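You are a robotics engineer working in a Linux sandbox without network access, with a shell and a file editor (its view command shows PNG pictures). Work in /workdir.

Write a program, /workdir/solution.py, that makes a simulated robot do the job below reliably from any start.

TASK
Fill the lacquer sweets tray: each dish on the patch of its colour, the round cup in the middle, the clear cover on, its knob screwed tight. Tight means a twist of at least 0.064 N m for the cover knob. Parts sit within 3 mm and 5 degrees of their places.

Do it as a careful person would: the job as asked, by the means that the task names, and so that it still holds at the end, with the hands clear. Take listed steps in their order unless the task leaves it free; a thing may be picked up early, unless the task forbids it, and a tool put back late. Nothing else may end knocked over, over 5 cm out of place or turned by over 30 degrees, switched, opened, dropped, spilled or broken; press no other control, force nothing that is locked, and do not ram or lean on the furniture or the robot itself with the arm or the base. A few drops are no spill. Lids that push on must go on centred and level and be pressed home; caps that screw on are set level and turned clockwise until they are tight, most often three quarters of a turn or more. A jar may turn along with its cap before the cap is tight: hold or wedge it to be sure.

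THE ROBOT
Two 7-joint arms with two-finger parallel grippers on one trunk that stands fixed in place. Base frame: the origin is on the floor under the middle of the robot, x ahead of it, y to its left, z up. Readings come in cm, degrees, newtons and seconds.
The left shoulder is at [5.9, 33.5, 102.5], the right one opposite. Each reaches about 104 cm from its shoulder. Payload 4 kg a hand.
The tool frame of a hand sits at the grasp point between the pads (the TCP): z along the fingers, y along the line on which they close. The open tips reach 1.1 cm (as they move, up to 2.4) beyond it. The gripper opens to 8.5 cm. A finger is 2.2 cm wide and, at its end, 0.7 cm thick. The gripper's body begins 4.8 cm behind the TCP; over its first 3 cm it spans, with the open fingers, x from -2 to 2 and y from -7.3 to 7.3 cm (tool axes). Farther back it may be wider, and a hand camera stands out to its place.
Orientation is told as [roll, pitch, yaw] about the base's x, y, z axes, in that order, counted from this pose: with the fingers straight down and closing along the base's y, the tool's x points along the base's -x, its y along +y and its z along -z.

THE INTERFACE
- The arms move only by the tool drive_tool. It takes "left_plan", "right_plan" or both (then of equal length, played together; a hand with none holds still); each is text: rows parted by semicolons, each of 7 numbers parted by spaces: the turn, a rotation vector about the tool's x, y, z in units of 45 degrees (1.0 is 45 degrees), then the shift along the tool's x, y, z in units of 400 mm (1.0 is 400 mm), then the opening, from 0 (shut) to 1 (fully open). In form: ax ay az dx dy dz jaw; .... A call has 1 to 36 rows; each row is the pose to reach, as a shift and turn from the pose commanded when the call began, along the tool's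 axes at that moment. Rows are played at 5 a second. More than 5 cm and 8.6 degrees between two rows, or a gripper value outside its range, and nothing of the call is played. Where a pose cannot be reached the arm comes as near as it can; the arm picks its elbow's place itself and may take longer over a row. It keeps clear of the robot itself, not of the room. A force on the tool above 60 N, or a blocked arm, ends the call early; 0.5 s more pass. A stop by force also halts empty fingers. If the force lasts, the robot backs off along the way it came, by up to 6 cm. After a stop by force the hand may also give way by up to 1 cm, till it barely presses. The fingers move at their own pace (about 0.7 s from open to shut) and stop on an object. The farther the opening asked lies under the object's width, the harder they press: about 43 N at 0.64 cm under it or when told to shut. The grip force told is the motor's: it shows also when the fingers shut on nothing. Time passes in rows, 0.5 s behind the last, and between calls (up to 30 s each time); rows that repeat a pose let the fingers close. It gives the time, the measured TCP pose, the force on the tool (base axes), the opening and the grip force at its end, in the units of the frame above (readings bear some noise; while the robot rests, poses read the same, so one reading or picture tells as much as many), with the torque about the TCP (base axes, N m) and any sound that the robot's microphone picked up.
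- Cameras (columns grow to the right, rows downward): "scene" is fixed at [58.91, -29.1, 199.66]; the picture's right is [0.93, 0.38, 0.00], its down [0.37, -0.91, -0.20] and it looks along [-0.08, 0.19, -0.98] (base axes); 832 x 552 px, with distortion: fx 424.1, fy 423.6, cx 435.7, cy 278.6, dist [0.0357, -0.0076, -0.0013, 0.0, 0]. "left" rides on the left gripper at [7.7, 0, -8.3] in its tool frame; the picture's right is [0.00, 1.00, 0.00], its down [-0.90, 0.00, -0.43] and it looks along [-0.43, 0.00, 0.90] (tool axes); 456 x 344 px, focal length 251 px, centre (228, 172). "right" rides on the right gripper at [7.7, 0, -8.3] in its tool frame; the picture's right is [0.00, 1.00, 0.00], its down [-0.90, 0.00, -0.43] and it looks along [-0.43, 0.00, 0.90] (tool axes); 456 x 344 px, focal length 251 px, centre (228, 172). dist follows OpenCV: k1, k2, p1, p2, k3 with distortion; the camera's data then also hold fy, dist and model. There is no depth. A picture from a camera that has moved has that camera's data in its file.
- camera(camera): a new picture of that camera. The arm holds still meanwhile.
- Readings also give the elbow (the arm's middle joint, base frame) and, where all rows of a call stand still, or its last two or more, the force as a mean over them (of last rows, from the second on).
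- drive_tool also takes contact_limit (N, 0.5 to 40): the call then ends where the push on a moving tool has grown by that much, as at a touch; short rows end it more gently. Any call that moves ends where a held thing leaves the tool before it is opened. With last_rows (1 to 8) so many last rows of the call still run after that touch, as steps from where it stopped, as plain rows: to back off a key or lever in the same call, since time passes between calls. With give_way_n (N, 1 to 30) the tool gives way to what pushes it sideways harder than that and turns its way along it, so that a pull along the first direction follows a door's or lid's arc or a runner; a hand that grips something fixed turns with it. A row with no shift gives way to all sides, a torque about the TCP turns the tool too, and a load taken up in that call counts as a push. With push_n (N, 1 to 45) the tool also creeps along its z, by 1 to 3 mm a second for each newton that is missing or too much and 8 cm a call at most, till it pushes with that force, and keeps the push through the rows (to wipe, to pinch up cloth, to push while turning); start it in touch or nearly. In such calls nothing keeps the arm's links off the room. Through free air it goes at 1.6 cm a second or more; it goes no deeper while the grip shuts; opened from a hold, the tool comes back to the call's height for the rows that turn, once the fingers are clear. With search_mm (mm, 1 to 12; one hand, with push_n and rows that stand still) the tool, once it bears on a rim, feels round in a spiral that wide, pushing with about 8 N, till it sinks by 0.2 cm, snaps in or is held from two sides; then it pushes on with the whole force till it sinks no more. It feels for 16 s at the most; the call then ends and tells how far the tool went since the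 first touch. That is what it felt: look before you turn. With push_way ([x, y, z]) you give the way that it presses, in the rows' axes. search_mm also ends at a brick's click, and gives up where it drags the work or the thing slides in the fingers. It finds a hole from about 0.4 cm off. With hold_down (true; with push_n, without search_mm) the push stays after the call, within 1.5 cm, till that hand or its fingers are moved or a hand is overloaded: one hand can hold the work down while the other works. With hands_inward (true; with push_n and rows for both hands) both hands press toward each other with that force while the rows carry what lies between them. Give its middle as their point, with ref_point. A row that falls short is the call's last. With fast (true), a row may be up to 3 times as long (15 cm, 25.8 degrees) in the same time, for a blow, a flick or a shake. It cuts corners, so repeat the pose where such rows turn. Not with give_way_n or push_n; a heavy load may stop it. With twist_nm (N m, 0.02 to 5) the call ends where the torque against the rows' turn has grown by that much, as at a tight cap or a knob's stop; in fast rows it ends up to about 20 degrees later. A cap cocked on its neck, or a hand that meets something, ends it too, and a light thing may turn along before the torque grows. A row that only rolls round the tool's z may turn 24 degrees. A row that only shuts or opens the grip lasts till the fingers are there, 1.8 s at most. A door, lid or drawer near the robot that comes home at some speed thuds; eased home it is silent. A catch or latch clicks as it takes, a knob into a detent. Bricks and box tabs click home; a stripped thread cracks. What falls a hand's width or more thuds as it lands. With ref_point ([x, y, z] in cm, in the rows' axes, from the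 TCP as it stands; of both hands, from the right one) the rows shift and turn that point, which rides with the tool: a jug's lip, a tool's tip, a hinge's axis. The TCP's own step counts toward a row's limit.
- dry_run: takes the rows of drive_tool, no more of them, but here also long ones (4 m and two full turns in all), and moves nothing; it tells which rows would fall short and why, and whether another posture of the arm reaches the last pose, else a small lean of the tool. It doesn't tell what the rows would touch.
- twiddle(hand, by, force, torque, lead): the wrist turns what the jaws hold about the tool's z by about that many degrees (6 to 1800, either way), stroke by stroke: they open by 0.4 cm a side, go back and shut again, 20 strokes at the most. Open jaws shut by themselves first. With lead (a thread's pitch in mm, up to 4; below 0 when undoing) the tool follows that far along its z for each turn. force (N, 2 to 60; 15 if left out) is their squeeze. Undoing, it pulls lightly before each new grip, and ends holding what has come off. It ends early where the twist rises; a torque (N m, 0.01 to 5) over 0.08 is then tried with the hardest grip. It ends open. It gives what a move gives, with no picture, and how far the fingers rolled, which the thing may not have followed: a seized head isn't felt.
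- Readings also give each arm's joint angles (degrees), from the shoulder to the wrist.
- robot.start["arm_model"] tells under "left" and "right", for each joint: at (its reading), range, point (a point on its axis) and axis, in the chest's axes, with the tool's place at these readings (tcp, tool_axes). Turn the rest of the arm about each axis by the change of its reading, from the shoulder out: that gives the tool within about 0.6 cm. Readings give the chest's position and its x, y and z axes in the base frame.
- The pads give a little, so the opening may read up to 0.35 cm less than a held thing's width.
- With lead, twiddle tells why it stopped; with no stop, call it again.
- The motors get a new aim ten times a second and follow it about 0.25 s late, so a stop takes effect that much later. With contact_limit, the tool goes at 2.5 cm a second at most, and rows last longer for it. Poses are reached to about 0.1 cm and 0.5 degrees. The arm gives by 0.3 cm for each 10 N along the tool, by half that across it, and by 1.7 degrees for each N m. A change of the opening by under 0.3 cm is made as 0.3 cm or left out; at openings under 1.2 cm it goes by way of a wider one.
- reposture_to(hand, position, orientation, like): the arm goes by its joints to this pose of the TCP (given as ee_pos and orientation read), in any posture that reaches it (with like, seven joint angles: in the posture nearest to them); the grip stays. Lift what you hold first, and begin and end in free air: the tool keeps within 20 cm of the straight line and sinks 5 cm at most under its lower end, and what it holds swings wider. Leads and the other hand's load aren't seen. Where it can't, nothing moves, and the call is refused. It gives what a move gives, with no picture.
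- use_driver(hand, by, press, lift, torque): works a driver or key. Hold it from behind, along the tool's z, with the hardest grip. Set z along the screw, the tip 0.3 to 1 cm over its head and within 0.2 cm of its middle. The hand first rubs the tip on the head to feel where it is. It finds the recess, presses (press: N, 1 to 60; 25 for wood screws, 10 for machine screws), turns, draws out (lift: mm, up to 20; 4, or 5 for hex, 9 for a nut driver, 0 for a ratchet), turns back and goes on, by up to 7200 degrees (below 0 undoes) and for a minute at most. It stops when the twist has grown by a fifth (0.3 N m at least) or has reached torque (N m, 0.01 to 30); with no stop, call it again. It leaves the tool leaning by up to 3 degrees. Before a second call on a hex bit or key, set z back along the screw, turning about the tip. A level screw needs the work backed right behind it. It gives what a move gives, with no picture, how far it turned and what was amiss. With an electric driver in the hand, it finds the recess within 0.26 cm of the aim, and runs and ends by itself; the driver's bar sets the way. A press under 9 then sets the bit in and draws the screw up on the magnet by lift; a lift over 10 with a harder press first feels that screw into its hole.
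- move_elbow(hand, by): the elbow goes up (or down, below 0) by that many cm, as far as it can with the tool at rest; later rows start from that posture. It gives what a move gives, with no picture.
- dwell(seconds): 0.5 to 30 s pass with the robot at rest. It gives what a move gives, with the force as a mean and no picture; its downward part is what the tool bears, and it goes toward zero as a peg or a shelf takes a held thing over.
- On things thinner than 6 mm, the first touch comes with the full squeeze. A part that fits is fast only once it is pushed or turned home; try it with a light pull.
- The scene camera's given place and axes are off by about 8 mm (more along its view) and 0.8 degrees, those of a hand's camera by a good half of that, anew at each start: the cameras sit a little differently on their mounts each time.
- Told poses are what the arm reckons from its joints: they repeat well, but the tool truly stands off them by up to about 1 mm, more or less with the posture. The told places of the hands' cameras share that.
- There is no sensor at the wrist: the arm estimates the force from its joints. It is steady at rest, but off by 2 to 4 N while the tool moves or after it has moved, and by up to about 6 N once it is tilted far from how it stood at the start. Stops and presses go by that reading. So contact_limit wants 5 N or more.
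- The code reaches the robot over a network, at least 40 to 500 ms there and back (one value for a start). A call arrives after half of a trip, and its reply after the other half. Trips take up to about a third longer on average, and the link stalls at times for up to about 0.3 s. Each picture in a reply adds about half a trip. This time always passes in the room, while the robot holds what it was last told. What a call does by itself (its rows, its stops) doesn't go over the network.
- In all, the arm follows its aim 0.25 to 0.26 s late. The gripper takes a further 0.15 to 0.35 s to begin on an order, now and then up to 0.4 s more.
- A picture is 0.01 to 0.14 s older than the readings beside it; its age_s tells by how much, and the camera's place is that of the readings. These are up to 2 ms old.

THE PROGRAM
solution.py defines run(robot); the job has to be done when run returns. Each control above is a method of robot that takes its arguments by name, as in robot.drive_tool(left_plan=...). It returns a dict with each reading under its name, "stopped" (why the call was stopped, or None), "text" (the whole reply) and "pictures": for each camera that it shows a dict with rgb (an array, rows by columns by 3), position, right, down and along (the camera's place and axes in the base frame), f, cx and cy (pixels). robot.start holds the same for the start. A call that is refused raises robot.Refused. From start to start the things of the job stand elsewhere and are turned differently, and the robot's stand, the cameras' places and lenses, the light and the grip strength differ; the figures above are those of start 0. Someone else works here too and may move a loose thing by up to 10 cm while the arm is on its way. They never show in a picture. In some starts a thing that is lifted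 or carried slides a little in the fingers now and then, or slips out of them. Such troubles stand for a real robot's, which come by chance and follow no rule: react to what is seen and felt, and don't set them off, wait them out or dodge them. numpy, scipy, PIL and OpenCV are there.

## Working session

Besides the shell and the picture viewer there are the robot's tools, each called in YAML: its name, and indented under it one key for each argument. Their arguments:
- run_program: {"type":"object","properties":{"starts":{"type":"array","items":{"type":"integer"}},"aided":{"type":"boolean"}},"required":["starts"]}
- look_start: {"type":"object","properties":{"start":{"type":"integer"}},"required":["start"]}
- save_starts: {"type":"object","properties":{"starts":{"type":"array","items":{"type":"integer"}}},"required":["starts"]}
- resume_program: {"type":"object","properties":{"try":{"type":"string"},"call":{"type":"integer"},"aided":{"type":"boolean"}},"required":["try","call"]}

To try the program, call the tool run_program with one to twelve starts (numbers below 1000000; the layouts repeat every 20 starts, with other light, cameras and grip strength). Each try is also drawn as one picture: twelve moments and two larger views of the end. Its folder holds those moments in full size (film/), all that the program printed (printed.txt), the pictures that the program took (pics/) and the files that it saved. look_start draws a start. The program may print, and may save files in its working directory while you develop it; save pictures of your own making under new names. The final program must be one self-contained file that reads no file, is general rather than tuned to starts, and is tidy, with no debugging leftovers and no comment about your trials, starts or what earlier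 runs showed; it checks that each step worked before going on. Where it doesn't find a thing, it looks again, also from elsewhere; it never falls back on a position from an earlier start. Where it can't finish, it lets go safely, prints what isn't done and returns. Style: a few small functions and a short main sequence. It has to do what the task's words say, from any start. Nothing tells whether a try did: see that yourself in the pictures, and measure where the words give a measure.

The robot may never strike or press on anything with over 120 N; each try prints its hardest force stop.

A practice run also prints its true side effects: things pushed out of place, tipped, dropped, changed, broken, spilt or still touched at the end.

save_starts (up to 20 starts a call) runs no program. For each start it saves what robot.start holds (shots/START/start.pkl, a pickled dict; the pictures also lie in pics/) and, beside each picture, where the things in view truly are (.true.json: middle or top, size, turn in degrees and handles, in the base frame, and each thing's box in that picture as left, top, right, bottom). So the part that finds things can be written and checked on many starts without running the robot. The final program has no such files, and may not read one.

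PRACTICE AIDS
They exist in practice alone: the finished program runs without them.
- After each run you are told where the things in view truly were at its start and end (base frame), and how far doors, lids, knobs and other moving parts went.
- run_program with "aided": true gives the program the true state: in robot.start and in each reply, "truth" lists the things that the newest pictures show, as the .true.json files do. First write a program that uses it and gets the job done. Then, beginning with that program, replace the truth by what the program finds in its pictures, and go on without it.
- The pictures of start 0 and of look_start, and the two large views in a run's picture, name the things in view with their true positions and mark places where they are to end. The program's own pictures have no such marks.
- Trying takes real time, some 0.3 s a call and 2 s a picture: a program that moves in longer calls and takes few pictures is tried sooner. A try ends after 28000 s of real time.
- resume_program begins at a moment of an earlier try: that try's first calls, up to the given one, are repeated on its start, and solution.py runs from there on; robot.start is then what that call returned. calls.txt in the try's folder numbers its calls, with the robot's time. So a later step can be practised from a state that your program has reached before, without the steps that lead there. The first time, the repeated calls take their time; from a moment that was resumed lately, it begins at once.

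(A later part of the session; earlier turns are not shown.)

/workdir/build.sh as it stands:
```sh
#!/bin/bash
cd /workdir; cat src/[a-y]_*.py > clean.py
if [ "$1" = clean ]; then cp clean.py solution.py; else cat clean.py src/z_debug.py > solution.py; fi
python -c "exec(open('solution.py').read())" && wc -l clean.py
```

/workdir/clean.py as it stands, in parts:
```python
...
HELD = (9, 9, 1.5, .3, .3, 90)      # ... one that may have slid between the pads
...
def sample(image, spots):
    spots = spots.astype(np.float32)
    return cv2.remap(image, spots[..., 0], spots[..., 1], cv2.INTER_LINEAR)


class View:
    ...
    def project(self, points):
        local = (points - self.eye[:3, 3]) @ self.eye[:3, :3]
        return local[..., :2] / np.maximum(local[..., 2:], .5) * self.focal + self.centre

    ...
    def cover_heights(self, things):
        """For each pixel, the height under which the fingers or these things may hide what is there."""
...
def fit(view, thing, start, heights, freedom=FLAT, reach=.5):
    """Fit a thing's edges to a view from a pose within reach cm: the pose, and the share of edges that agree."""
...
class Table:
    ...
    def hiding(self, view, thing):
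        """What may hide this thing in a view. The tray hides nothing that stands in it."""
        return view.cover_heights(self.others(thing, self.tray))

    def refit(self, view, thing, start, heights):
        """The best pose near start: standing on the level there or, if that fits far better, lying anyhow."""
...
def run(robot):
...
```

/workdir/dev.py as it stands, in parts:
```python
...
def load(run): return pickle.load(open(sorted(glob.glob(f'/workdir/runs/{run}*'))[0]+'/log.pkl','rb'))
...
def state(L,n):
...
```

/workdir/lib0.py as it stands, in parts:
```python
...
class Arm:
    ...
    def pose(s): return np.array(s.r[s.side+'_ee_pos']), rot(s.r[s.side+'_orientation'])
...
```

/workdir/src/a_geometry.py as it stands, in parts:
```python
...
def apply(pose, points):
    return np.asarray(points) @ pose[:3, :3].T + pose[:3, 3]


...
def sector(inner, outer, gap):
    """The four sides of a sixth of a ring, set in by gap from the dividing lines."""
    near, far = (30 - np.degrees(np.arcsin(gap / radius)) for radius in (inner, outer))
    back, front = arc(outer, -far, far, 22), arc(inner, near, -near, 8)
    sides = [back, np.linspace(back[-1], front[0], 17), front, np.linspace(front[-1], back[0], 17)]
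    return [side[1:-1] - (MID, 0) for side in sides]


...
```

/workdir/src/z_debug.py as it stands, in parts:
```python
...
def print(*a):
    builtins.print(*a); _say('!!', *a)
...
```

```bash
cd /workdir; cat src/e_travel.py src/f_job.py src/z_debug.py
```

```text
# ---------------------------------------------------------------- getting about

def routes(hand, goal, height):
    """Level ways to a goal, no lower than height, that differ in where the wrist is turned."""
    wound = hand.wound + wrap(hand.winding(goal) - hand.wound)
    wound = wound if -3 < wound < 363 else hand.winding(goal)
    start, end = (np.r_[pose[:2, 3], max(pose[2, 3], height)] for pose in (hand.pose, goal))
    for via in (end, start, (start + end) / 2, (start + end) / 2 - (8, 0, 0), (start + end) / 2 - (16, 0, 0)):
        stops = [(*start, hand.wound), (*via, hand.wound), (*via, wound), (*end, wound)]
        poses = [hand.station(*stop) for stop in stops]
        turns = np.diff([hand.bearing(pose) + hand.sign * stop[3] for pose, stop in zip(poses, stops)])
        yield poses[:1] + [pose for leg in zip(poses, poses[1:], turns) for pose in between(*leg)]


def travel(table, hand, goal):
    """Go to a pose in free air by the lowest way that keeps clear of everything."""
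    other = table.hands[hand.side == 'left']
    if apart(hand.pose, goal) > 3 and apart(goal, parking(hand)) > 3:
        park(table, other)
    points = hand_points(max(hand.width, hand.opening))
    if hand.load:
        points = np.vstack([points, apply(hand.hold, hand.load.body[hand.load.body[:, 2] < .1])])
    obstacles = table.obstacles(hand.load)
    room = lambda path: obstacles.query([apply(pose, points) for pose in path], distance_upper_bound=1.3)[0].min()
    heights = TABLE - points[:, 2].min() + np.r_[4:8:.5, 8:19:2]
    paths = (path for height in heights for path in routes(hand, goal, height))
    path = next((path for path in paths if room(path) > 1.2), None) or next(routes(hand, goal, heights[-1]))
    if path[0][2, 3] > hand.pose[2, 3] + .2:
        hand.move(path[0])
    hand.follow(between(hand.aim, path[0]) + path[1:])
    if hand.stopped or apart(hand.pose, path[-1]) > 1.5:
        raise Trouble(f'the {hand.side} hand did not get through')
    if norm(hand.pose[:3, 3] - goal[:3, 3]) > .3:
        hand.move(goal, contact_limit=10)


def parking(hand):
    return hand.station(40, 44 * hand.sign, 108, 15)


def park(table, hand):
    if norm(hand.pose[:3, 3] - parking(hand)[:3, 3]) > 3:
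        travel(table, hand, parking(hand))


def nearest_hand(table, *poses):
    return min(table.hands, key=lambda hand: max(apart(hand.shoulder, pose) for pose in poses))


def reaches(hand, pose):
    return apart(hand.shoulder, pose) < 70.4


def sweep(table, stops=((45, 22, 20), (52, 25, 100), (58, 25, 180), (52, 45, 150), (40, 44, 15), (32, 8, 20))):
    """Views of the table from many sides."""
    for hand in table.hands:
        for x, y, wound in stops:
            travel(table, hand, hand.station(x, y * hand.sign, 106, wound))
            yield table.look(hand)


def overhead(table, thing):
    """Views from above the place where a thing was last."""
    if thing.pose is not None:
        hand = min(table.hands, key=lambda hand: apart(hand.pose, thing.pose) + 99 * (not reaches(hand, thing.pose)) - 50 * bool(hand.load))
        for height, turn in ((99, 0), (104, 0), (100, 120), (100, 120)):
            travel(table, hand, hand.station(*thing.pose[:2, 3], height, 5 + (np.clip(hand.wound - 5, 0, 349) + turn) % 350))
            yield table.look(hand)


def find(table, thing):
    """Look for a thing where it was last, then all over the table, till it is seen for sure or no view is left."""
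    best = 0.
    for view in itertools.chain(overhead(table, thing), sweep(table)):
        best = table.spot(view, thing, max(best, SURE - .1)) or best
        if best >= thing.sure:
            break
    if not best:
        raise Trouble(f'the {thing.name} was not found')


def review(table, *things):
    """Look whether these things sit on their seats in the tray. The clearest view of each decides."""
    verdicts = dict.fromkeys(things, (SURE - .05, None))
    for view in overhead(table, table.tray):
        if table.spot(view, table.tray, SURE - .1):
            verdicts = {thing: max(verdicts[thing], table.rest_of(view, thing), key=itemgetter(0)) for thing in things}
        if all(score >= thing.sure and rest is not None for thing, (score, rest) in verdicts.items()):
            break
    for thing in things:
        thing.rest = verdicts[thing][1]
    table.put(table.tray, table.tray.pose)
    return all(thing.rest is not None for thing in things)


def calibrate(table, hand):
    """Find how the hand's camera truly sits, from views of the tray all round; gives the views, or None."""
    tray, views, sights = table.tray, [], []
    for shift, wound in (((-3, 5, 19), 10), ((0, -5, 12), 10), ((-4, 0, 12), 100), ((0, 5, 12), 190), ((0, -5, 19), 190)):
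        travel(table, hand, hand.station(*tray.pose[:3, 3] + shift, wound))
        views.append(view := table.look(hand))
        if table.spot(view, tray, .25):
            heights = table.hiding(view, tray)
            pose, score = fit(view, tray, tray.pose, heights, LOOSE)
            points = tray.edges.at[shows(moved(tray.edges, pose), view, heights)[1]]
            sights += [(view, points, view.project(apply(pose, points)))] * int(score > SURE)

    def misses(guess):
        for view in views:
            view.eye = view.tool @ hand.camera @ frame(guess[:3], guess[3:6])
        pose = tray.pose @ upright(*guess[6:8], 0, guess[8])
        return np.concatenate([(view.project(apply(pose, points)) - spots).ravel() for view, points, spots in sights] + [guess[:6]])

    result = least_squares(misses, np.zeros(9))
    if len(sights) < 4 or np.std(misses(result.x)) > .6:
        return None
    hand.camera = hand.camera @ frame(result.x[:3], result.x[3:6])
    table.put(tray, tray.pose @ upright(*result.x[6:8], 0, result.x[8]))
    return views


def survey(table):
    """Calibrate both cameras, find the things of the job, and map what else stands on the table."""
    first = [View(table.robot.start['pictures'][hand.side], hand) for hand in table.hands]
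    if not any(table.spot(view, table.tray, .4) for view in first):
        find(table, table.tray)
    views, round_tray = [], []
    for hand, view in zip(table.hands, first):
        for _ in range(3):
            if seen := calibrate(table, hand):
                break
            find(table, table.tray)
        else:
            raise Trouble(f'the {hand.side} camera could not be calibrated')
        view.eye = view.tool @ hand.camera
        travel(table, hand, hand.station(54, 24 * hand.sign, 104, 130))
        views += [view, table.look(hand)]
        park(table, hand)
        views.append(table.look(hand))
        round_tray += seen
    for thing in table.things[1:]:
        pose, score = max((table.search(view, thing) for view in views), key=itemgetter(1))
        thing.pose = pose if score > .4 else None
    for view in views + round_tray:
        table.carve(view)
    for thing in table.others():
        table.clear_under(thing)
    table.mapped = True
    for thing in table.things:
        if thing.pose is None:
            find(table, thing)
            table.clear_under(thing)


# ---------------------------------------------------------------- picking and placing

def grip_pose(thing, turn):
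    """The level pose of a hand that grips a thing. It reaches deeper round one that lies tilted."""
    x, y, z = apply(thing.pose, (0, 0, thing.grip))
    return upright(x, y, z + tip_length(thing.width) - tilt_of(thing.pose) / 40, yaw_of(thing.pose) + turn)


def best_turn(table, hand, thing, goal):
    """The turn of the hand against a thing that leaves it most room and keeps the wrist off its limits."""
    obstacles, points = table.obstacles(thing), hand_points(hand.opening)

    def cost(turn):
        grip = grip_pose(thing, turn)
        windings = [hand.winding(pose) for pose in ([grip] if thing.is_round else [grip, goal @ upright(0, 0, 0, turn)])]
        crowding = np.exp(-1.5 * obstacles.query(apply(grip, points))[0]).sum()
        return crowding + .3 * sum(abs(wound - 180) > 170 for wound in windings) + abs(windings[0] - hand.wound) / 5000

    return min(range(0, 360, 15) if thing.is_round else (90, 270), key=cost)


def reach_for(table, hand, thing, goal=None):
    """Bring the open fingers round a thing, after a last look from just above it."""
    for _ in range(6):
        expected, tilt = thing.pose, tilt_of(thing.pose)
        if not reaches(hand, expected) or tilt > 55:
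            break
        hand.opening, over = min(thing.width + SLACK + tilt / 25, 8.5), thing.height - thing.grip + 1.5 + tilt / 15
        turn = best_turn(table, hand, thing, goal)
        travel(table, hand, raised(grip_pose(thing, turn), over))
        if not table.spot(table.look(hand), thing):
            find(table, thing)
        elif norm(apply(expected, thing.body) - apply(thing.pose, thing.body), axis=1).max() < .8:
            grip, thing.touched = grip_pose(thing, turn), True
            hand.move(raised(grip, over))
            hand.move(grip, step=.3, contact_limit=7)
            if hand.pose[2, 3] - grip[2, 3] < .3 + tilt / 40:
                return
            hand.rise(over)
    raise Trouble(f'the fingers did not get round the {thing.name}')


def pick(table, hand, thing, goal=None):
    reach_for(table, hand, thing, goal)
    hand.grip(thing)
    thing.rest = None
    hand.rise(1.5)


def look_in_hand(table, hand):
    """Take a view and measure in it how the load sits in the fingers. A tilt must earn its place."""
    view, thing = table.look(hand), hand.load
    fits = [fit(view, thing, thing.pose, view.cover_heights([]), freedom, reach) for freedom in (HELD, LOOSE) for reach in (.15, .5, 1.2)]
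    pose, score = max(fits, key=lambda result: result[1] - .04 * tilt_of(inv(thing.pose) @ result[0]))
    if score > SURE - .05:
        thing.pose, hand.hold = pose, inv(hand.pose) @ pose
    return view


def carry_over(table, hand, goal, height, wound=None):
    """Carry the load to a height over its goal. A round load may arrive turned any way."""
    if not reaches(hand, goal):
        raise Trouble(f'the place for the {hand.load.name} is out of reach')
    pose = hand.placing(raised(goal, height))
    if hand.load.is_round:
        pose = hand.station(*pose[:3, 3], wound or np.clip(hand.wound, 20, 340))
    travel(table, hand, pose)


def lower(hand, goal, height=-.5):
    """Line the load up over its goal and lower it to a height, or till it bears; gives the height that it came to."""
    if hand.load.is_round:
        goal = goal @ upright(0, 0, 0, yaw_of(inv(goal) @ hand.load.pose))
    hand.move(hand.placing(raised(goal, hand.load.pose[2, 3] - goal[2, 3])))
    hand.move(hand.placing(raised(goal, height)), .3 if height > 0 else .12, contact_limit=6)
    return hand.load.pose[2, 3] - goal[2, 3]


def set_on(table, hand, base, seat, heights, wound=None):
    """Lower the load to its seat on a base, with a look at both from each of these heights; gives by how much it missed."""
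    carry_over(table, hand, base.pose @ seat, heights[0], wound)
    for looked_before, height in enumerate((*heights[1:], -.5)):
        expected = base.pose
        if not table.spot(look_in_hand(table, hand), base, SURE - .1) and not looked_before:
            find(table, base)
            return np.inf
        if apart(expected, base.pose) > (.4 if looked_before else 1):
            return np.inf
        above = lower(hand, base.pose @ seat, height)
    return abs(above)


def let_go(hand):
    hand.release()
    hand.rise(5)


def free_spot(table, thing, hands, margin=4, near=30, far=67):
    """A spot of the table close to a thing, with a margin round it, that these hands reach."""
    cells = table.cells[:, :, 1]
    room = np.minimum(table.obstacles(thing).query(cells)[0] - thing.radius, margin)
    merit = room - 3 * np.maximum(thing.radius + 3 - ndimage.distance_transform_edt(table.top()), 0)
    merit -= .03 * norm(cells - thing.pose[:3, 3], axis=2)
    for hand in hands:
        distance = norm(cells[..., :2] - hand.shoulder[:2, 3], axis=2)
        merit -= 9 * np.abs(distance - np.clip(distance, near, far))
    return upright(*cells.reshape(-1, 3)[merit.argmax(), :2], TABLE, yaw_of(thing.pose))


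def set_down(table, hand, spot, wound=None):
    carry_over(table, hand, spot, 4, wound)
    look_in_hand(table, hand)
    lower(hand, spot)
    let_go(hand)


def set_aside(table, hand, *others):
    set_down(table, hand, free_spot(table, hand.load, (hand, *others)))


def take_away(table, thing, *others):
    """Move a thing to a free spot, which these other hands reach too."""
    hand = nearest_hand(table, thing.pose)
    pick(table, hand, thing, thing.pose)
    set_aside(table, hand, *others)


def turn_over(table, hand):
    """Lay a fallen thing at a free spot, take it anew with a leaning hand, and lean the other way by a quarter turn."""
    thing, obstacles = hand.load, table.obstacles(hand.load)
    place, end = free_spot(table, thing, [hand], 12, 45, 57)[:3, 3], min(abs(thing.lean), 90) - 28

    def leaning(spot, lean, height):
        return spot @ frame((0, 0, thing.width / 2 + height), (0, lean, 0)) @ upright(0, 0, tip_length(thing.width) - .5)

    def room(spot):
        return obstacles.query([apply(leaning(spot, lean, 0), hand_points(thing.width + SLACK)) for lean in (-28, end)])[0].min()

    spot = max((hand.station(*place, 180 + aslant * hand.sign) for aslant in (-40, 40, -70)), key=room)
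    set_down(table, hand, spot @ upright(0, 0, 0, 90 * np.sign(thing.lean)), hand.winding(spot))
    travel(table, hand, leaning(spot, 0, 5.5))
    hand.move(leaning(spot, -28, 3.5))
    hand.move(leaning(spot, -28, 0), .3, contact_limit=7)
    hand.grip(thing)
    hand.move(leaning(spot, -28, 2))
    hand.move(leaning(spot, end, 2))
    hand.move(leaning(spot, end, 1.3 - thing.width / 2), .12, contact_limit=6)
    hand.release()
    hand.move(leaning(spot, end, 5.5))
    hand.move(leaning(spot, 0, 7.5))
    thing.pose = spot


def fetch(table, thing, goal):
    """Pick a thing up, upright and level, with a hand that reaches its goal; gives that hand."""
    for _ in range(5):
        hand = nearest_hand(table, thing.pose, goal)
        if not (reaches(hand, thing.pose) and reaches(hand, goal)):
            take_away(table, thing, nearest_hand(table, goal))
            continue
        pick(table, hand, thing, goal)
        if tilt_of(hand.hold) > 3:
            set_aside(table, hand)
        elif thing.lean:
            turn_over(table, hand)
        else:
            return hand
    raise Trouble(f'the {thing.name} could not be taken up upright')


def bring(table, thing):
    """Take a thing to its seat in the tray. A finger needs the cup's place to set a dish down."""
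    if apart(thing.pose, table.tray.pose @ thing.seat) < .5 and review(table, thing):
        return
    if thing in table.dishes and table.cup.rest is not None:
        take_away(table, table.cup)
    hand = fetch(table, thing, table.tray.pose @ thing.seat)
    if not any(set_on(table, hand, table.tray, thing.seat, (4, 1.6)) < .25 for _ in range(5)):
        raise Trouble(f'the {thing.name} does not go down on its seat')
    let_go(hand)
    if not review(table, thing):
        raise Trouble(f'the {thing.name} is off its seat')


# ---------------------------------------------------------------- the knob

FIRM = .13          # N m: twice the twist that counts as tight


def lifts_cover(table, hand):
    """Raise the knob a little, see whether the cover comes with it, and lower it again."""
    cover, down = table.cover, hand.pose
    hand.rise(1.7)
    view = table.look(hand)
    pose, score = fit(view, cover, raised(cover.pose, .6), table.hiding(view, cover), LOOSE, .9)
    if score < SURE or pose[2, 3] < cover.pose[2, 3] + .6:
        return False
    hand.move(raised(down, -.3), .15, contact_limit=6)
    return True


def start_knob(table, knob):
    """Set the knob on the cover's stud and turn it till its thread has taken."""
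    hand = fetch(table, knob, table.cover.pose)
    for _ in range(5):
        if set_on(table, hand, table.cover, upright(0, 0, STUD - .18), (3,), 180 + 155 * hand.sign) < .6:
            hand.roll(300, 10, wait=3, push_n=8)
            if lifts_cover(table, hand):
                let_go(hand)
                table.things.remove(knob)
                return add_knob(table.cover, knob)
    raise Trouble('the knob does not take the thread')


def stroke(hand, cover, angle):
    """Wind back by whole flutes, and turn the knob clockwise under a push that holds the cover still.
    Gives the twist that the knob bears at the end: what the wrist loses when the fingers open."""
    hand.roll(-30 * round(((180 - hand.wound) * hand.sign + 150) / 30) - 10)
    hand.move(raised(upright(*cover.pose[:3, 3], yaw_of(hand.pose)), cover.grip + tip_length(cover.width)))
    hand.roll(10)       # takes up the wrist's own friction
    hand.grip(cover)
    hand.roll(angle, 12, wait=3, push_n=10, twist_nm=.25)
    if hand.stopped:
        hand.roll(8, 2, wait=3, push_n=10)
    borne = hand.twist
    hand.release()
    return borne - hand.twist


def screw(table, cover, strokes=3):
    """Turn the knob for so many strokes, or till it has been firm twice running; gives the twist that it bore both times."""
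    hand, twists = nearest_hand(table, cover.pose), [0.]
    reach_for(table, hand, cover)
    while len(twists) <= strokes and min(twists[-2:]) < FIRM:
        twists.append(stroke(hand, cover, 20 if twists[-1] >= FIRM else 300))
    hand.rise(5)
    return min(twists[-2:])


def tighten(table, cover):
    parts = (*table.dishes, table.cup, cover)
    if not review(table, *parts):
        close(table, cover)
    twist = screw(table, cover, 16)
    if twist < FIRM:
        raise Trouble('the knob does not come tight')
    if not review(table, *parts):
        raise Trouble('a part has come off its seat')
    return twist


# ---------------------------------------------------------------- the job

def make_safe(table):
    """Put down whatever is held and lift the hands clear."""
    for hand in table.hands:
        if hand.load:
            set_aside(table, hand)
        elif hand.pose[2, 3] < TABLE + 12:
            hand.rise(5)


def attempt(table, step, thing):
    """Do a step, and after any trouble look for the thing and begin the step anew."""
    for again in range(5):
        try:
            if again:
                make_safe(table)
                find(table, thing)
            return step(table, thing)
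        except Trouble as trouble:
            print('Trouble:', trouble)
    raise Trouble(f'gave up on the {thing.name}')


def fill(table):
    """Bring the dishes and then the cup, till all are seen on their seats together."""
    parts = sorted(table.dishes, key=lambda dish: dish.pose[1, 3]) + [table.cup]
    for _ in range(3):
        for part in parts:
            if part.rest is None:
                attempt(table, bring, part)
        if review(table, *parts):
            return
    raise Trouble('the tray does not stay filled')


def close(table, cover):
    """Put the cover on the filled tray. If it has fallen on the tray, take it off first."""
    if apart(cover.pose, table.tray.pose) < 2 * cover.radius:
        take_away(table, cover)
    fill(table)
    bring(table, cover)


def withdraw(table):
    for _ in range(3):
        with contextlib.suppress(Trouble):
            make_safe(table)
            return [park(table, hand) for hand in table.hands]


def run(robot):
    table = Table(robot)
    try:
        survey(table)
        fill(table)
        attempt(table, start_knob, table.knob)
        attempt(table, screw, table.cover)
        attempt(table, close, table.cover)
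        twist = attempt(table, tighten, table.cover)
        print(f'Done: the tray is filled and covered, and the knob bore a twist of {twist:.2f} N m.')
    except Trouble as trouble:
        missing = [thing.name for thing in (*table.dishes, table.cup, table.cover) if thing.rest is None]
        print(f'Not done, {trouble}. Not in place: {", ".join(missing) or "nothing"}. The knob is not known to be tight.')
    withdraw(table)


# ======== development only ========
import pickle, time, builtins
_F = []
def _say(*a):
    if not _F: _F.append(open('debug.txt', 'w'))
    builtins.print(*a, file=_F[0], flush=True)
np.set_printoptions(suppress=True, linewidth=200, precision=2)
def print(*a):
    builtins.print(*a); _say('!!', *a)
_LOG = {'looks': [], 'n': 0}
def _p(p): return 'None' if p is None else f'({p[0,3]:.2f},{p[1,3]:.2f},{p[2,3]:.2f} y{yaw_of(p):.1f} t{tilt_of(p):.1f})'
_play = Hand.play
def _dplay(self, rows, **g):
    try: _play(self, rows, **g)
    finally:
        _LOG['n'] += 1
        r = _LOG['last']
        extra = [l for l in r['text'].split('\n') if not any(l.startswith(k) for k in ('left joints', 'right joints', 't:', 'left_', 'right_', 'chest', 'left mean', 'right mean', 'stopped'))]
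        _say(f"  {_LOG['n']} t{r['t']} {self.side[0]} n{len(rows)} {_p(self.pose)} w{self.wound:.0f} j7 {r[self.side+'_joint angles'][6]} jaw {self.width} {self.squeeze} F{r[self.side+'_ft_force']} Tz {r[self.side+'_wrist_torque'][2]} {g or ''} {(self.stopped or '')[:150]} {extra or ''}")
Hand.play = _dplay
_look = Table.look
def _dlook(self, hand):
    v = _look(self, hand); _LOG['n'] += 1
    _LOG['looks'].append(dict(n=_LOG['n'], side=hand.side, pic=_LOG['last']['pictures'][hand.side], width=hand.width, camera=hand.camera, hand=hand.pose, load=hand.load and hand.load.name, hold=hand.hold,
                              poses={t.name: t.pose for t in self.things}, rests={t.name: t.rest for t in self.things}, truth=_LOG['last'].get('truth')))
    _say(f"  {_LOG['n']} LOOK {hand.side}")
    return v
Table.look = _dlook
_search = Table.search
def _dsearch(self, view, thing):
    r = _search(self, view, thing); _say(f'     search {thing.name}{getattr(thing, "lean", "")} {_p(r[0])} {r[1]:.2f}'); return r
Table.search = _dsearch
_refit = Table.refit
def _drefit(self, view, thing, *a):
    import sys
    r = _refit(self, view, thing, *a)
    if sys._getframe(1).f_code.co_name == 'rest_of': _say(f'     seated? {thing.name} {_p(inv(self.tray.pose @ thing.seat) @ r[0])} {r[1]:.2f}')
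    return r
Table.refit = _drefit
def _trace(name):
    f = globals()[name]
    def g(*a, **k):
        _say('>', name, *[getattr(x, 'name', getattr(x, 'side', '')) for x in a if not isinstance(x, np.ndarray)])
        r = f(*a, **k)
        if name == 'calibrate': _say('   mount', a[1].camera[:3, 3], turn_of(a[1].camera), 'tray', _p(a[0].tray.pose), bool(r))
        elif name == 'review': _say('   < review', r, *[x.name[:3] + _p(inv(a[0].tray.pose @ x.seat) @ x.pose) for x in a[1:]])
        elif isinstance(r, (bool, float, np.bool_, np.floating)): _say('   <', name, r)
        return r
    globals()[name] = g
for _n in ('calibrate', 'find', 'pick', 'set_on', 'bring', 'review', 'start_knob', 'screw', 'lifts_cover', 'tighten', 'set_aside', 'lower', 'let_go', 'stroke', 'turn_over', 'close', 'make_safe'):
    if _n in globals(): _trace(_n)
if 'look_in_hand' in globals():
    _lih = look_in_hand
    def look_in_hand(table, hand, *a):
        b = hand.hold
        try: return _lih(table, hand, *a)
        finally: _say('     hold', _p(b), '->', _p(hand.hold), turn_of(inv(b) @ hand.hold))
_fit = fit
def fit(view, thing, *a, **k):
    r = _fit(view, thing, *a, **k)
    import sys
    if sys._getframe(1).f_code.co_name not in ('refit', '<listcomp>', 'look_in_hand'): _say(f'     fit {thing.name} {_p(r[0])} {r[1]:.2f}')
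    return r
class _Robot:
    def __init__(s, r): s.r, s.start, s.Refused = r, r.start, r.Refused
    def __getattr__(s, k):
        def f(**a):
            _LOG['last'] = getattr(s.r, k)(**a); return _LOG['last']
        return f
_init = Table.__init__
def _dinit(self, robot): _init(self, robot); _LOG['table'] = self
Table.__init__ = _dinit
_run = run
def run(robot):
    t0 = time.process_time()
    try: _run(_Robot(robot))
    finally:
        t = _LOG['table']
        pickle.dump(dict(looks=_LOG['looks'], start=_LOG.get('start', robot.start), solid=t.solid, poses={x.name: x.pose for x in t.things}, cameras=[h.camera for h in t.hands]), open('log.pkl', 'wb'))
        _say('cpu', time.process_time() - t0, 'calls', _LOG['n'], 'looks', len(_LOG['looks']))
        for x in t.things: _say(x.name, _p(x.pose))
```

```bash
cd /workdir; cat dev.py mkresume.py t24.py b4.py b5.py b6.py b3.py sheet.py; ls runs
```

```text
import pickle,glob,sys,json
exec(open('/workdir/clean.py').read())
np.set_printoptions(suppress=True,linewidth=200,precision=2)
def load(run): return pickle.load(open(sorted(glob.glob(f'/workdir/runs/{run}*'))[0]+'/log.pkl','rb'))
class FakeRobot:
    def __init__(s,start): s.start=start
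def P(p): return 'None' if p is None else f'({p[0,3]:.2f},{p[1,3]:.2f},{p[2,3]:.2f} y{yaw_of(p):.1f} t{tilt_of(p):.1f})'
def state(L,n):
    k=[x for x in L['looks'] if x['n']==n][0]
    t=Table(FakeRobot(L['start']))
    for x in t.things: x.pose,x.rest=k['poses'].get(x.name),k['rests'].get(x.name)
    if 'knob' not in k['poses']: add_knob(t.cover,t.knob); t.things.remove(t.knob)
    t.tray.edges=tray_edges(t.dishes)
    h=t.hands[k['side']=='right']; h.pose,h.width=k['hand'],k['width']
    if 'cameras' in L: h.camera=L['cameras'][k['side']=='right']
    else:
        e=np.eye(4); e[:3]=np.transpose([k['pic'][q] for q in ('right','down','along','position')]); h.camera=inv(h.pose)@frame(e[:3,3],turn_of(e))@L['mounts'][k['side']=='right']
    return t,View(k['pic'],h),k
def overlay(v,k,items,z=3,crop=None):
    im=cv2.resize(k['pic']['rgb'][...,::-1].copy(),None,fx=z,fy=z,interpolation=cv2.INTER_CUBIC)
    for thing,pose,H in items:
        e=moved(thing.seen_from(apply(inv(pose),v.eye[:3,3])),pose); f,s=shows(e,v,H); e2=only(e,s)
        if not s.any(): continue
        sp,nm,ok=match(e2,v,2.); pr=v.project(e2.at); d=np.abs(((pr-sp)*nm).sum(1))
        pix=v.focal/norm(pose[:3,3]-v.eye[:3,3])
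        for p,o,dd in zip(pr,ok,d): cv2.circle(im,tuple((((p+.5)*z-.5)*4).round().astype(int)),5,(0,255,0) if o and dd<max(.9,.07*pix) else (0,200,255) if o else (0,0,255),-1,cv2.LINE_AA,2)
    if crop: im=im[crop[1]*z:crop[3]*z,crop[0]*z:crop[2]*z]
    return im
# usage: mkresume.py RUN LOOK BODYFILE ; state is that noted just before look LOOK
from dev import *
import base64,zlib,os
os.system('./build.sh')
run,n,body=sys.argv[1],int(sys.argv[2]),open(sys.argv[3]).read()
L=load(run); k=[x for x in L['looks'] if x['n']>=n][0]
st={a:b for a,b in L['start'].items() if a!='pictures'}; st['pictures']={s:{a:b for a,b in p.items() if a!='rgb'} for s,p in L['start']['pictures'].items()}
S=dict(start=st,poses=k['poses'],rests=k['rests'],solid=L['solid'],cameras=L['cameras'])
blob=base64.b64encode(zlib.compress(pickle.dumps(S))).decode()
open('solution.py','a').write(f'''
import base64, zlib
def _run(robot):
    S = pickle.loads(zlib.decompress(base64.b64decode("{blob}")))
    now, robot.start = robot.start, S['start']
    table = Table(robot)
    for x in table.things: x.pose, x.rest = S['poses'].get(x.name), S['rests'].get(x.name)
    if 'knob' not in S['poses']: add_knob(table.cover, table.knob); table.things.remove(table.knob)
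    table.solid, table.mapped = S['solid'], True
    for h, c in zip(table.hands, S['cameras']):
        h.read(now); h.camera, h.aim, h.opening = c, h.pose, min(8.5, h.width)
    _LOG['start'] = S['start']
    body(table, robot)
{body}
''')
from dev import *
import collections
face=np.vstack(sector(3.11,8.55,.26)); mid=face.mean(0)
def rough(v,pose,face,z):
    mid=face.mean(0)
    pts=np.array([np.c_[mid+(face-mid)*s,np.full(len(face),z)] for s in (.25,.5,.7,.85)])
    val=sample(v.value,v.project(apply(pose,pts)))
    q=np.percentile(val,(20,50,80))
    step=np.abs(np.diff(val,axis=0))
    return (q[2]-q[0])/q[1], np.mean(np.minimum(step/q[1],.25))
res=collections.defaultdict(list)
for run in sorted(glob.glob('runs/019*'))+['runs/028']:
    L=load(run[5:])
    for x in L['looks']:
        if x['n']<30 and '019' in run: continue
        t,v,k=state(L,x['n'])
        for d in t.dishes:
            if d.pose is None or norm(d.pose[:2,3]-v.tool[:2,3])>12: continue
            H=t.hiding(v,d); p,s=t.refit(v,d,d.pose,H)
            if s<.45: continue
            up='028' in run and d.name[0]=='y'
            res[d.name+' foot'*up].append((*rough(v,p,face,3.),s))
for k,r in res.items():
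    r=np.array(r); print(k,len(r)); 
    for j in range(3): print('   ',np.percentile(r[:,j],(0,2,10,50,90,100)).round(3).tolist())
def body(table, robot):
    global carry_over
    keep = carry_over
    def dropping(table, hand, goal, height, wound=None):
        global carry_over
        carry_over = keep
        way = unit(hand.load.pose[:2, 3] - goal[:2, 3]) * OFFSET
        keep(table, hand, upright(*way, 0) @ goal, height, wound)
        hand.set_jaws(4.)
    carry_over = dropping
    try:
        attempt(table, close, table.cover)
        print('closed', review(table, *table.dishes, table.cup, table.cover))
    except Trouble as t: print('FAILED', t)
    withdraw(table)
def body(table, robot):
    global carry_over
    keep, drops = carry_over, list(DROPS)
    def dropping(table, hand, goal, height, wound=None):
        if drops and hand.load.name == drops[0][0] and apart(goal, table.tray.pose) < 8:
            keep(table, hand, goal @ upright(*drops[0][1]), height, wound)
            print('staged', drops.pop(0))
            hand.set_jaws(hand.load.width + 1)
        keep(table, hand, goal, height, wound)
    carry_over = dropping
    try:
        fill(table)
        print('filled')
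    except Trouble as t: print('FAILED', t)
    withdraw(table)
def body(table, robot):
    table.cup.touched = True
    try:
        find(table, table.cup)
        fill(table)
        print('filled')
    except Trouble as t: print('FAILED', t)
    withdraw(table)
def body(table, robot):
    knob = table.knob
    find(table, knob)
    hand = fetch(table, knob, table.cover.pose)
    hand.hold = hand.hold @ upright(0, 0, 0, 180)
    global look_in_hand
    keep, look_in_hand = look_in_hand, lambda *a: None
    turn_over(table, hand)
    look_in_hand = keep
    for i in range(5):
        try:
            find(table, knob)
            hand = fetch_upright(table, knob)
            carry_over(table, hand, upright(62, -10, TABLE), 3 + i)
            hand.load, hand.opening = None, 3.4
            hand.move(upright(0, -8, 0) @ hand.aim, 1.)
        except Trouble as t: print(t); make_safe(table)
    find(table, knob)
import sys,glob,cv2,numpy as np
run=sorted(glob.glob(f'runs/{sys.argv[1]}*'))[0]
fs=[f for f in sorted(glob.glob(run+'/pics/*.png'),key=lambda f:int(f.split('/')[-1].split('_')[0])) if 'scene' not in f]
num=lambda f:int(f.split('/')[-1].split('_')[0])
a,b=(int(v) for v in sys.argv[2].split('-')); fs=[f for f in fs if a<=num(f)<=b]
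k=float(sys.argv[3]) if len(sys.argv)>3 else 1; n=int(sys.argv[4]) if len(sys.argv)>4 else 4
ims=[]
for f in fs:
    im=cv2.resize(cv2.imread(f),None,fx=k,fy=k,interpolation=cv2.INTER_CUBIC if k>1 else cv2.INTER_AREA); cv2.putText(im,f.split('/')[-1][:-4],(5,18),0,.6,(0,255,255),2); ims.append(im)
while len(ims)%n: ims.append(0*ims[0])
cv2.imwrite('v/s.png',np.vstack([np.hstack(ims[i:i+n]) for i in range(0,len(ims),n)]))
002_start1
003_start5
004_start5
005_start5
006_start5
007_start5
008_start5
009_start5
010_start1
010_start4
011_start1
011_start4
012_start1
013_start1
014_start21
014_start24
015_start24
016_start24
017_start24
018_start24
019_start26
019_start28
019_start31
019_start40
019_start42
019_start43
020_start40
021_start40
022_start40
023_start40
024_start40
025_start40
026_start40
027_start40
028_start40
```

```bash
cd /workdir; ./build.sh; rm -f v/s.png; python sheet.py 028 0-200 0.8 5; grep -n -E "^>|!!|LOOK" runs/028_start40/debug.txt | head -80
```

```text
1096 clean.py
1:> find  cup
3:  2 LOOK right
8:> bring  cup
9:> pick  right cup
11:  4 LOOK right
20:> set_on  right tray 
24:  12 LOOK right
27:> lower right 
31:  15 LOOK right
34:> lower right 
39:> set_on  right tray 
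42:  20 LOOK right
45:> lower right 
49:  23 LOOK right
52:> lower right 
57:> set_on  right tray 
60:  28 LOOK right
63:> lower right 
67:  31 LOOK right
70:> lower right 
75:> set_on  right tray 
78:  36 LOOK right
81:> lower right 
85:  39 LOOK right
88:> lower right 
93:> set_on  right tray 
96:  44 LOOK right
99:> lower right 
103:  47 LOOK right
106:> lower right 
111:!! Trouble: the cup does not go down on its seat
112:> make_safe 
113:> set_aside  right
117:  53 LOOK right
119:> lower right
124:> let_go right
127:> find  cup
129:  60 LOOK right
134:> bring  cup
135:> pick  left cup
139:  64 LOOK left
148:> set_on  left tray 
152:  72 LOOK left
155:> find  tray
158:  75 LOOK left
161:  77 LOOK left
164:> set_on  left tray 
166:  79 LOOK left
169:> lower left 
173:  82 LOOK left
176:> lower left 
181:> set_on  left tray 
184:  87 LOOK left
187:> lower left 
191:  90 LOOK left
194:> lower left 
199:> set_on  left tray 
202:  95 LOOK left
205:> lower left 
209:  98 LOOK left
212:> lower left 
217:> set_on  left tray 
220:  103 LOOK left
223:> lower left 
227:  106 LOOK left
230:> lower left 
235:!! Trouble: the cup does not go down on its seat
236:> make_safe 
237:> set_aside  left
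241:  112 LOOK left
243:> lower left
248:> let_go left
251:> find  cup
253:  119 LOOK left
258:> bring  cup
259:> pick  left cup
261:  121 LOOK left
270:> set_on  left tray 
273:  128 LOOK left
276:> lower left Traceback (most recent call last):
  File "/workdir/sheet.py", line 11, in <module>
    cv2.imwrite('v/s.png',np.vstack([np.hstack(ims[i:i+n]) for i in range(0,len(ims),n)]))
                          ~~~~~~~~~^^^^^^^^^^^^^^^^^^^^^^^^^^^^^^^^^^^^^^^^^^^^^^^^^^^^^^
    return _nx.concatenate(arrs, 0, dtype=dtype, casting=casting)
           ~~~~~~~~~~~~~~~^^^^^^^^^^^^^^^^^^^^^^^^^^^^^^^^^^^^^^^
ValueError: need at least one array to concatenate
```

View /workdir/v/s.png

```text
The path /workdir/v/s.png does not exist. Please provide a valid path.
```

```bash
cd /workdir; ls runs/028_start40/pics | head -30; ls runs/028_start40/pics | wc -l; grep -n -E "^>|!!|LOOK" runs/028_start40/debug.txt | tail -n +80 | grep -v lower; cat runs/028_start40/printed.txt
```

```text
226_right.json
226_right.png
228_right.json
228_right.png
237_right.json
237_right.png
240_right.json
240_right.png
246_right.json
246_right.png
249_right.json
249_right.png
254_right.json
254_right.png
257_right.json
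257_right.png
262_right.json
262_right.png
266_right.json
266_right.png
271_right.json
271_right.png
274_right.json
274_right.png
280_right.json
280_right.png
288_right.json
288_right.png
292_left.json
292_left.png
128
280:  131 LOOK left
288:> let_go left
291:> review  cup
293:  137 LOOK left
297:> review  blue dish purple dish pink dish red dish green dish yellow dish cup
299:  139 LOOK left
309:  141 LOOK left
320:  144 LOOK left
330:  146 LOOK left
340:> bring  yellow dish
341:> review  yellow dish
343:  148 LOOK left
347:  150 LOOK left
352:  153 LOOK left
356:  155 LOOK left
360:> pick  left cup
362:  157 LOOK left
371:> set_aside  left
375:  165 LOOK left
382:> let_go left
385:> pick  left yellow dish
387:  172 LOOK left
392:  176 LOOK left
398:> set_aside  left
402:  184 LOOK left
409:> let_go left
412:> pick  left yellow dish
414:  191 LOOK left
417:  193 LOOK left
423:> set_on  left tray 
427:  201 LOOK left
434:  204 LOOK left
442:> set_on  left tray 
445:  209 LOOK left
452:  212 LOOK left
460:> set_on  left tray 
463:  217 LOOK left
470:  220 LOOK left
478:> set_on  left tray 
481:  225 LOOK left
488:  228 LOOK left
496:> let_go left
499:> review  yellow dish
501:  234 LOOK left
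505:  236 LOOK left
510:  239 LOOK left
514:> bring  cup
515:> pick  left cup
517:  241 LOOK left
526:> set_on  left tray 
529:  248 LOOK left
536:  251 LOOK left
544:> let_go left
547:> review  cup
549:  257 LOOK left
553:> review  blue dish purple dish pink dish red dish green dish yellow dish cup
555:  259 LOOK left
565:  261 LOOK left
575:!! filled
576:> make_safe 
Trouble: the cup does not go down on its seat
Trouble: the cup does not go down on its seat
filled
```

```bash
cd /workdir; ls runs/028_start40/pics | tail -100 | grep png | tr '\n' ' '; rm -f v/s.png; python sheet.py 028 375-465 0.8 5
```

```text
292_left.png 301_left.png 304_left.png 306_left.png 308_left.png 311_left.png 317_left.png 320_left.png 325_left.png 328_left.png 333_left.png 336_left.png 343_left.png 350_left.png 352_left.png 360_left.png 363_left.png 369_left.png 371_left.png 373_left.png 377_left.png 379_left.png 381_left.png 383_left.png 386_left.png 388_left.png 390_left.png 399_left.png 406_left.png 410_left.png 419_left.png 426_left.png 428_left.png 437_left.png 440_left.png 445_left.png 448_left.png 453_left.png 456_left.png 462_left.png 465_left.png 471_left.png 473_left.png 476_left.png 478_left.png 485_left.png 489_left.png 495_left.png 497_left.png 499_left.png 
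```

View /workdir/v/s.png

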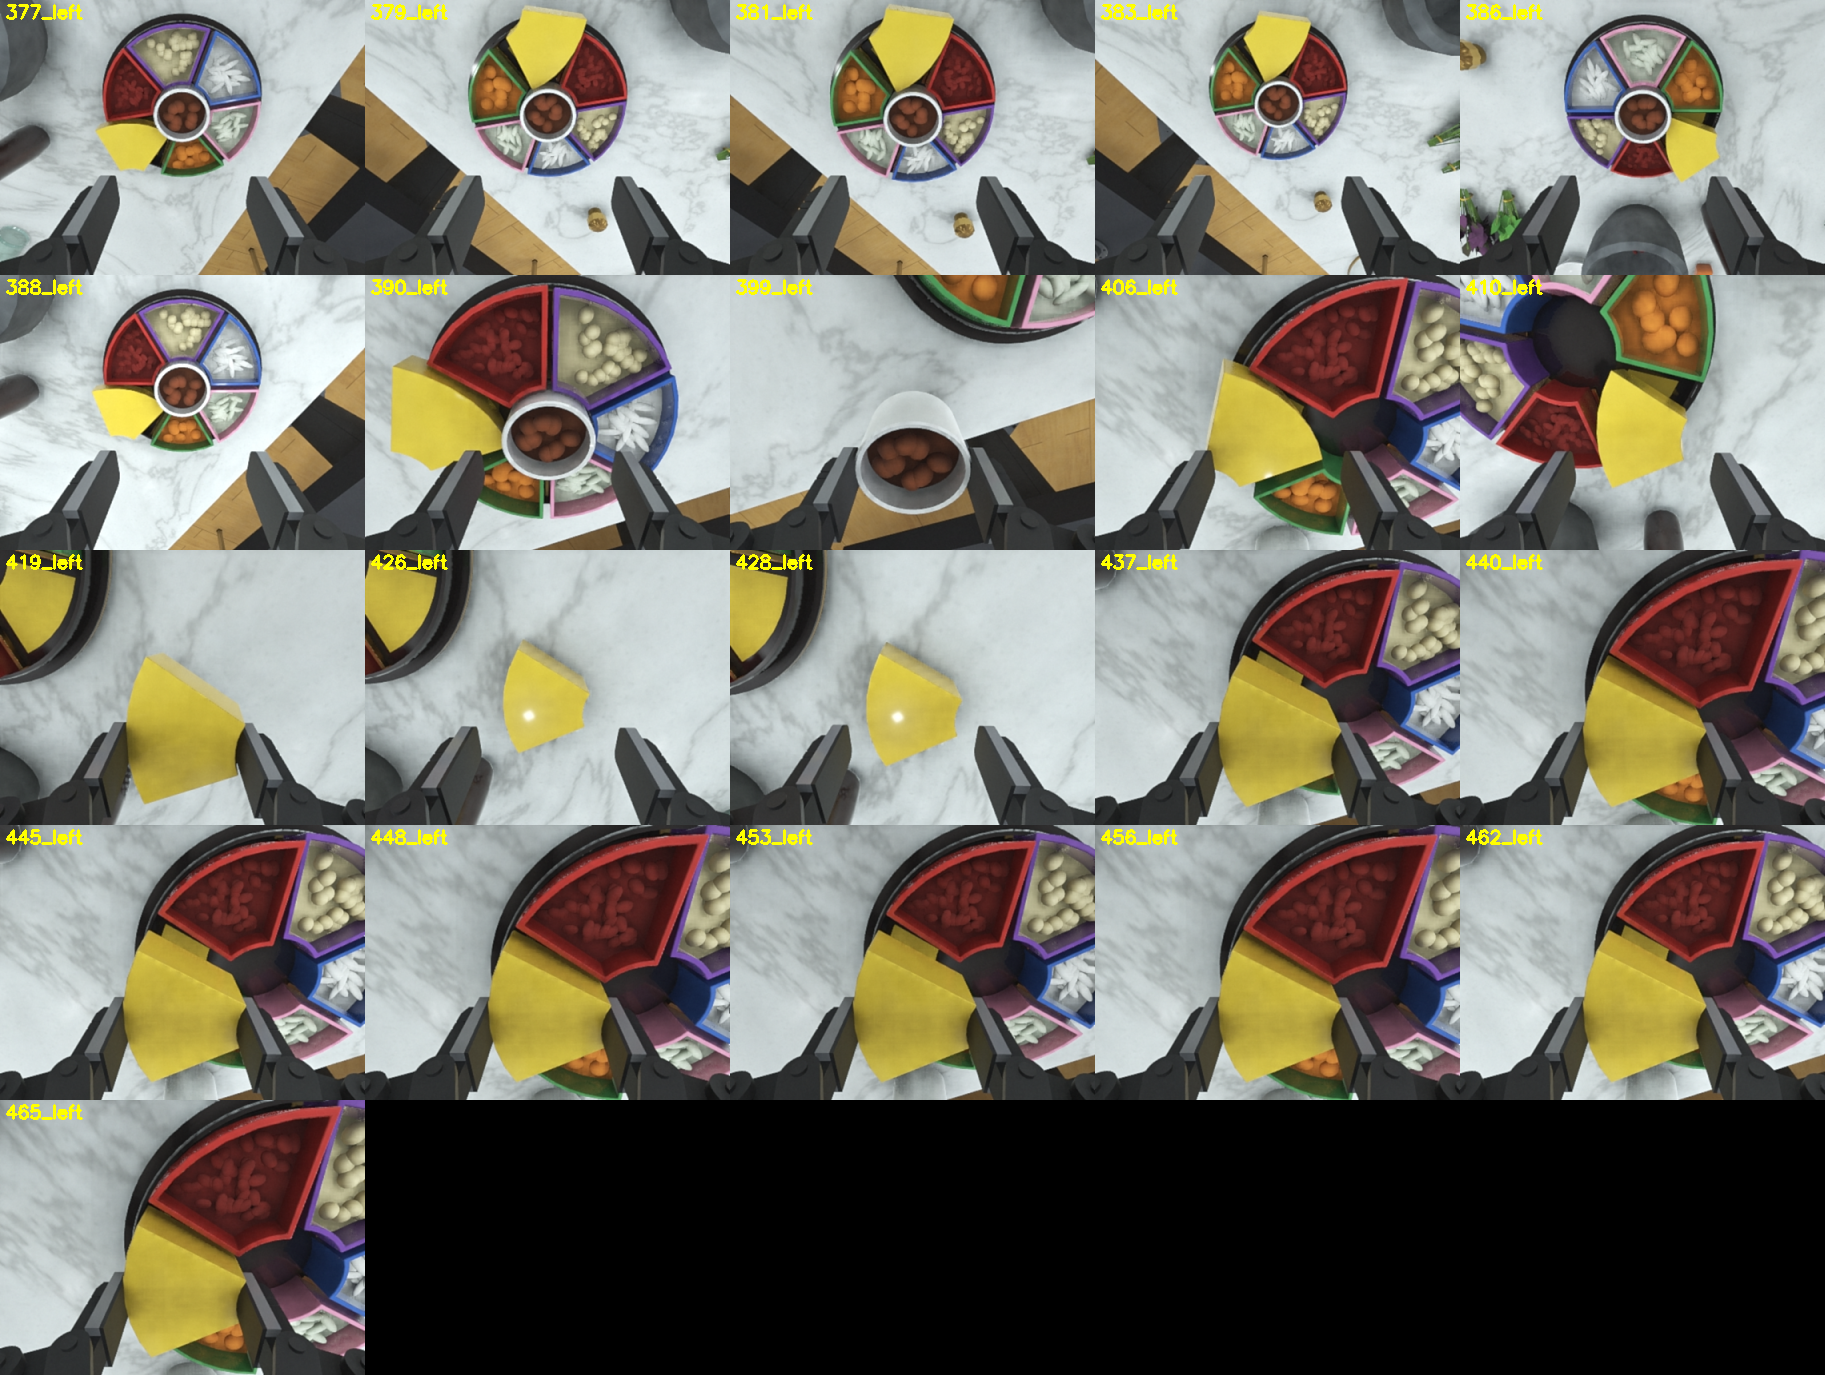

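```bash
cd /workdir; cat > t25.py <<'E'
from dev import *
import collections
from multiprocessing import Pool
face=np.vstack(sector(3.11,8.55,.26))
def meas(v,ring):
    mid=ring.mean(0)
    rim,*inside=sample(v.rgb,v.project(mid+(ring-mid)*np.array([.93,.7,.4])[:,None,None]))
    d=norm(np.array(inside)-rim,axis=2)/(norm(rim,axis=1)+.05)
    allp=np.vstack([rim,*inside]); med=np.median(allp,axis=0)
    return np.median(d), np.percentile(d,30), np.median(norm(allp-med,axis=1))/(norm(med)+.05)
def job(run):
    res=collections.defaultdict(list)
    L=load(run[5:])
    for x in L['looks']:
        if x['n']<30 and '019' in run: continue
        t,v,k=state(L,x['n'])
        for d in t.dishes+[t.cup]:
            if d.pose is None or norm(d.pose[:2,3]-v.tool[:2,3])>14: continue
            H=t.hiding(v,d); p,s=(t.refit(v,d,d.pose,H) if k['load']!=d.name else fit(v,d,d.pose,v.cover_heights([]),HELD))
            if s<.45: continue
            up='028' in run and d.name[0]=='y'
            ring=np.c_[face,np.full(len(face),3.)] if d is not t.cup else d.rings[-1]
            res[d.name+' foot'*up].append((*meas(v,apply(p,ring)),s,run[5:],x['n']))
    return res
res=collections.defaultdict(list)
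with Pool(7) as p:
    for r in p.map(job,sorted(glob.glob('runs/019*'))+['runs/028']):
        for k in r: res[k]+=r[k]
for k,r0 in res.items():
    r=np.array([x[:4] for x in r0]); print(k,len(r)); 
    for j in range(4): print('   ',np.percentile(r[:,j],(0,2,10,50,90,98,100)).round(3).tolist())
    print('    ',[(round(float(x[0]),2),x[4],x[5]) for x in sorted(r0,reverse='foot' in k)[:4]])
E
nproc; time python t25.py
```

```text
2
purple dish 216
    [0.0, 0.0, 0.239, 0.394, 0.466, 0.495, 0.512]
    [0.0, 0.0, 0.031, 0.34, 0.401, 0.429, 0.446]
    [0.0, 0.0, 0.148, 0.233, 0.372, 0.858, 0.939]
    [0.609, 0.683, 0.829, 0.944, 1.0, 1.0, 1.0]
     [(0.0, '019_start26', 86), (0.0, '019_start42', 55), (0.0, '019_start31', 75), (0.0, '019_start43', 37)]
green dish 214
    [0.0, 0.0, 0.299, 0.487, 0.525, 0.545, 0.558]
    [0.0, 0.0, 0.25, 0.463, 0.501, 0.515, 0.527]
    [0.0, 0.0, 0.19, 0.332, 0.405, 0.523, 0.928]
    [0.609, 0.678, 0.763, 0.963, 1.0, 1.0, 1.0]
     [(0.0, '019_start31', 104), (0.0, '019_start31', 46), (0.0, '019_start28', 76), (0.0, '028', 165)]
yellow dish 91
    [0.0, 0.179, 0.223, 0.299, 0.385, 0.453, 0.603]
    [0.0, 0.095, 0.143, 0.198, 0.268, 0.334, 0.414]
    [0.0, 0.121, 0.141, 0.2, 0.344, 0.445, 0.925]
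    [0.587, 0.628, 0.714, 0.966, 1.0, 1.0, 1.0]
     [(0.0, '019_start26', 170), (0.14, '019_start42', 170), (0.19, '019_start40', 269), (0.19, '019_start40', 177)]
pink dish 187
    [0.0, 0.0, 0.183, 0.245, 0.358, 0.391, 0.494]
    [0.0, 0.0, 0.135, 0.179, 0.242, 0.285, 0.403]
    [0.0, 0.0, 0.131, 0.175, 0.36, 0.74, 0.952]
    [0.574, 0.617, 0.686, 0.951, 1.0, 1.0, 1.0]
     [(0.0, '028', 241), (0.0, '019_start26', 128), (0.0, '028', 165), (0.0, '019_start31', 72)]
red dish 149
    [0.0, 0.0, 0.336, 0.491, 0.543, 0.554, 0.57]
    [0.0, 0.0, 0.28, 0.436, 0.497, 0.513, 0.52]
    [0.0, 0.0, 0.101, 0.225, 0.305, 0.491, 0.883]
    [0.609, 0.705, 0.779, 0.953, 1.0, 1.0, 1.0]
     [(0.0, '019_start40', 90), (0.0, '019_start42', 88), (0.0, '019_start42', 99), (0.0, '019_start40', 139)]
blue dish 147
    [0.0, 0.0, 0.298, 0.428, 0.502, 0.571, 0.621]
    [0.0, 0.0, 0.186, 0.349, 0.378, 0.397, 0.428]
    [0.0, 0.0, 0.163, 0.238, 0.305, 0.942, 0.952]
    [0.653, 0.746, 0.875, 0.959, 1.0, 1.0, 1.0]
     [(0.0, '019_start40', 171), (0.0, '019_start43', 152), (0.0, '028', 172), (0.0, '019_start28', 148)]
cup 120
    [0.0, 0.498, 0.556, 0.695, 0.743, 0.758, 0.782]
    [0.0, 0.402, 0.421, 0.607, 0.677, 0.706, 0.725]
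    [0.0, 0.175, 0.265, 0.414, 0.524, 0.535, 0.552]
    [0.55, 0.619, 0.731, 0.929, 1.0, 1.0, 1.0]
     [(0.0, '019_start42', 55), (0.49, '019_start43', 252), (0.49, '019_start43', 246), (0.51, '019_start43', 254)]
yellow dish foot 20
    [0.014, 0.014, 0.015, 0.032, 0.064, 0.072, 0.076]
    [0.009, 0.009, 0.011, 0.024, 0.044, 0.046, 0.046]
    [0.008, 0.009, 0.01, 0.037, 0.047, 0.061, 0.07]
    [0.61, 0.61, 0.613, 0.627, 0.752, 0.785, 0.794]
     [(0.08, '028', 201), (0.07, '028', 209), (0.06, '028', 212), (0.06, '028', 217)]
real	0m10.375s
user	0m18.005s
sys	0m0.476s
```

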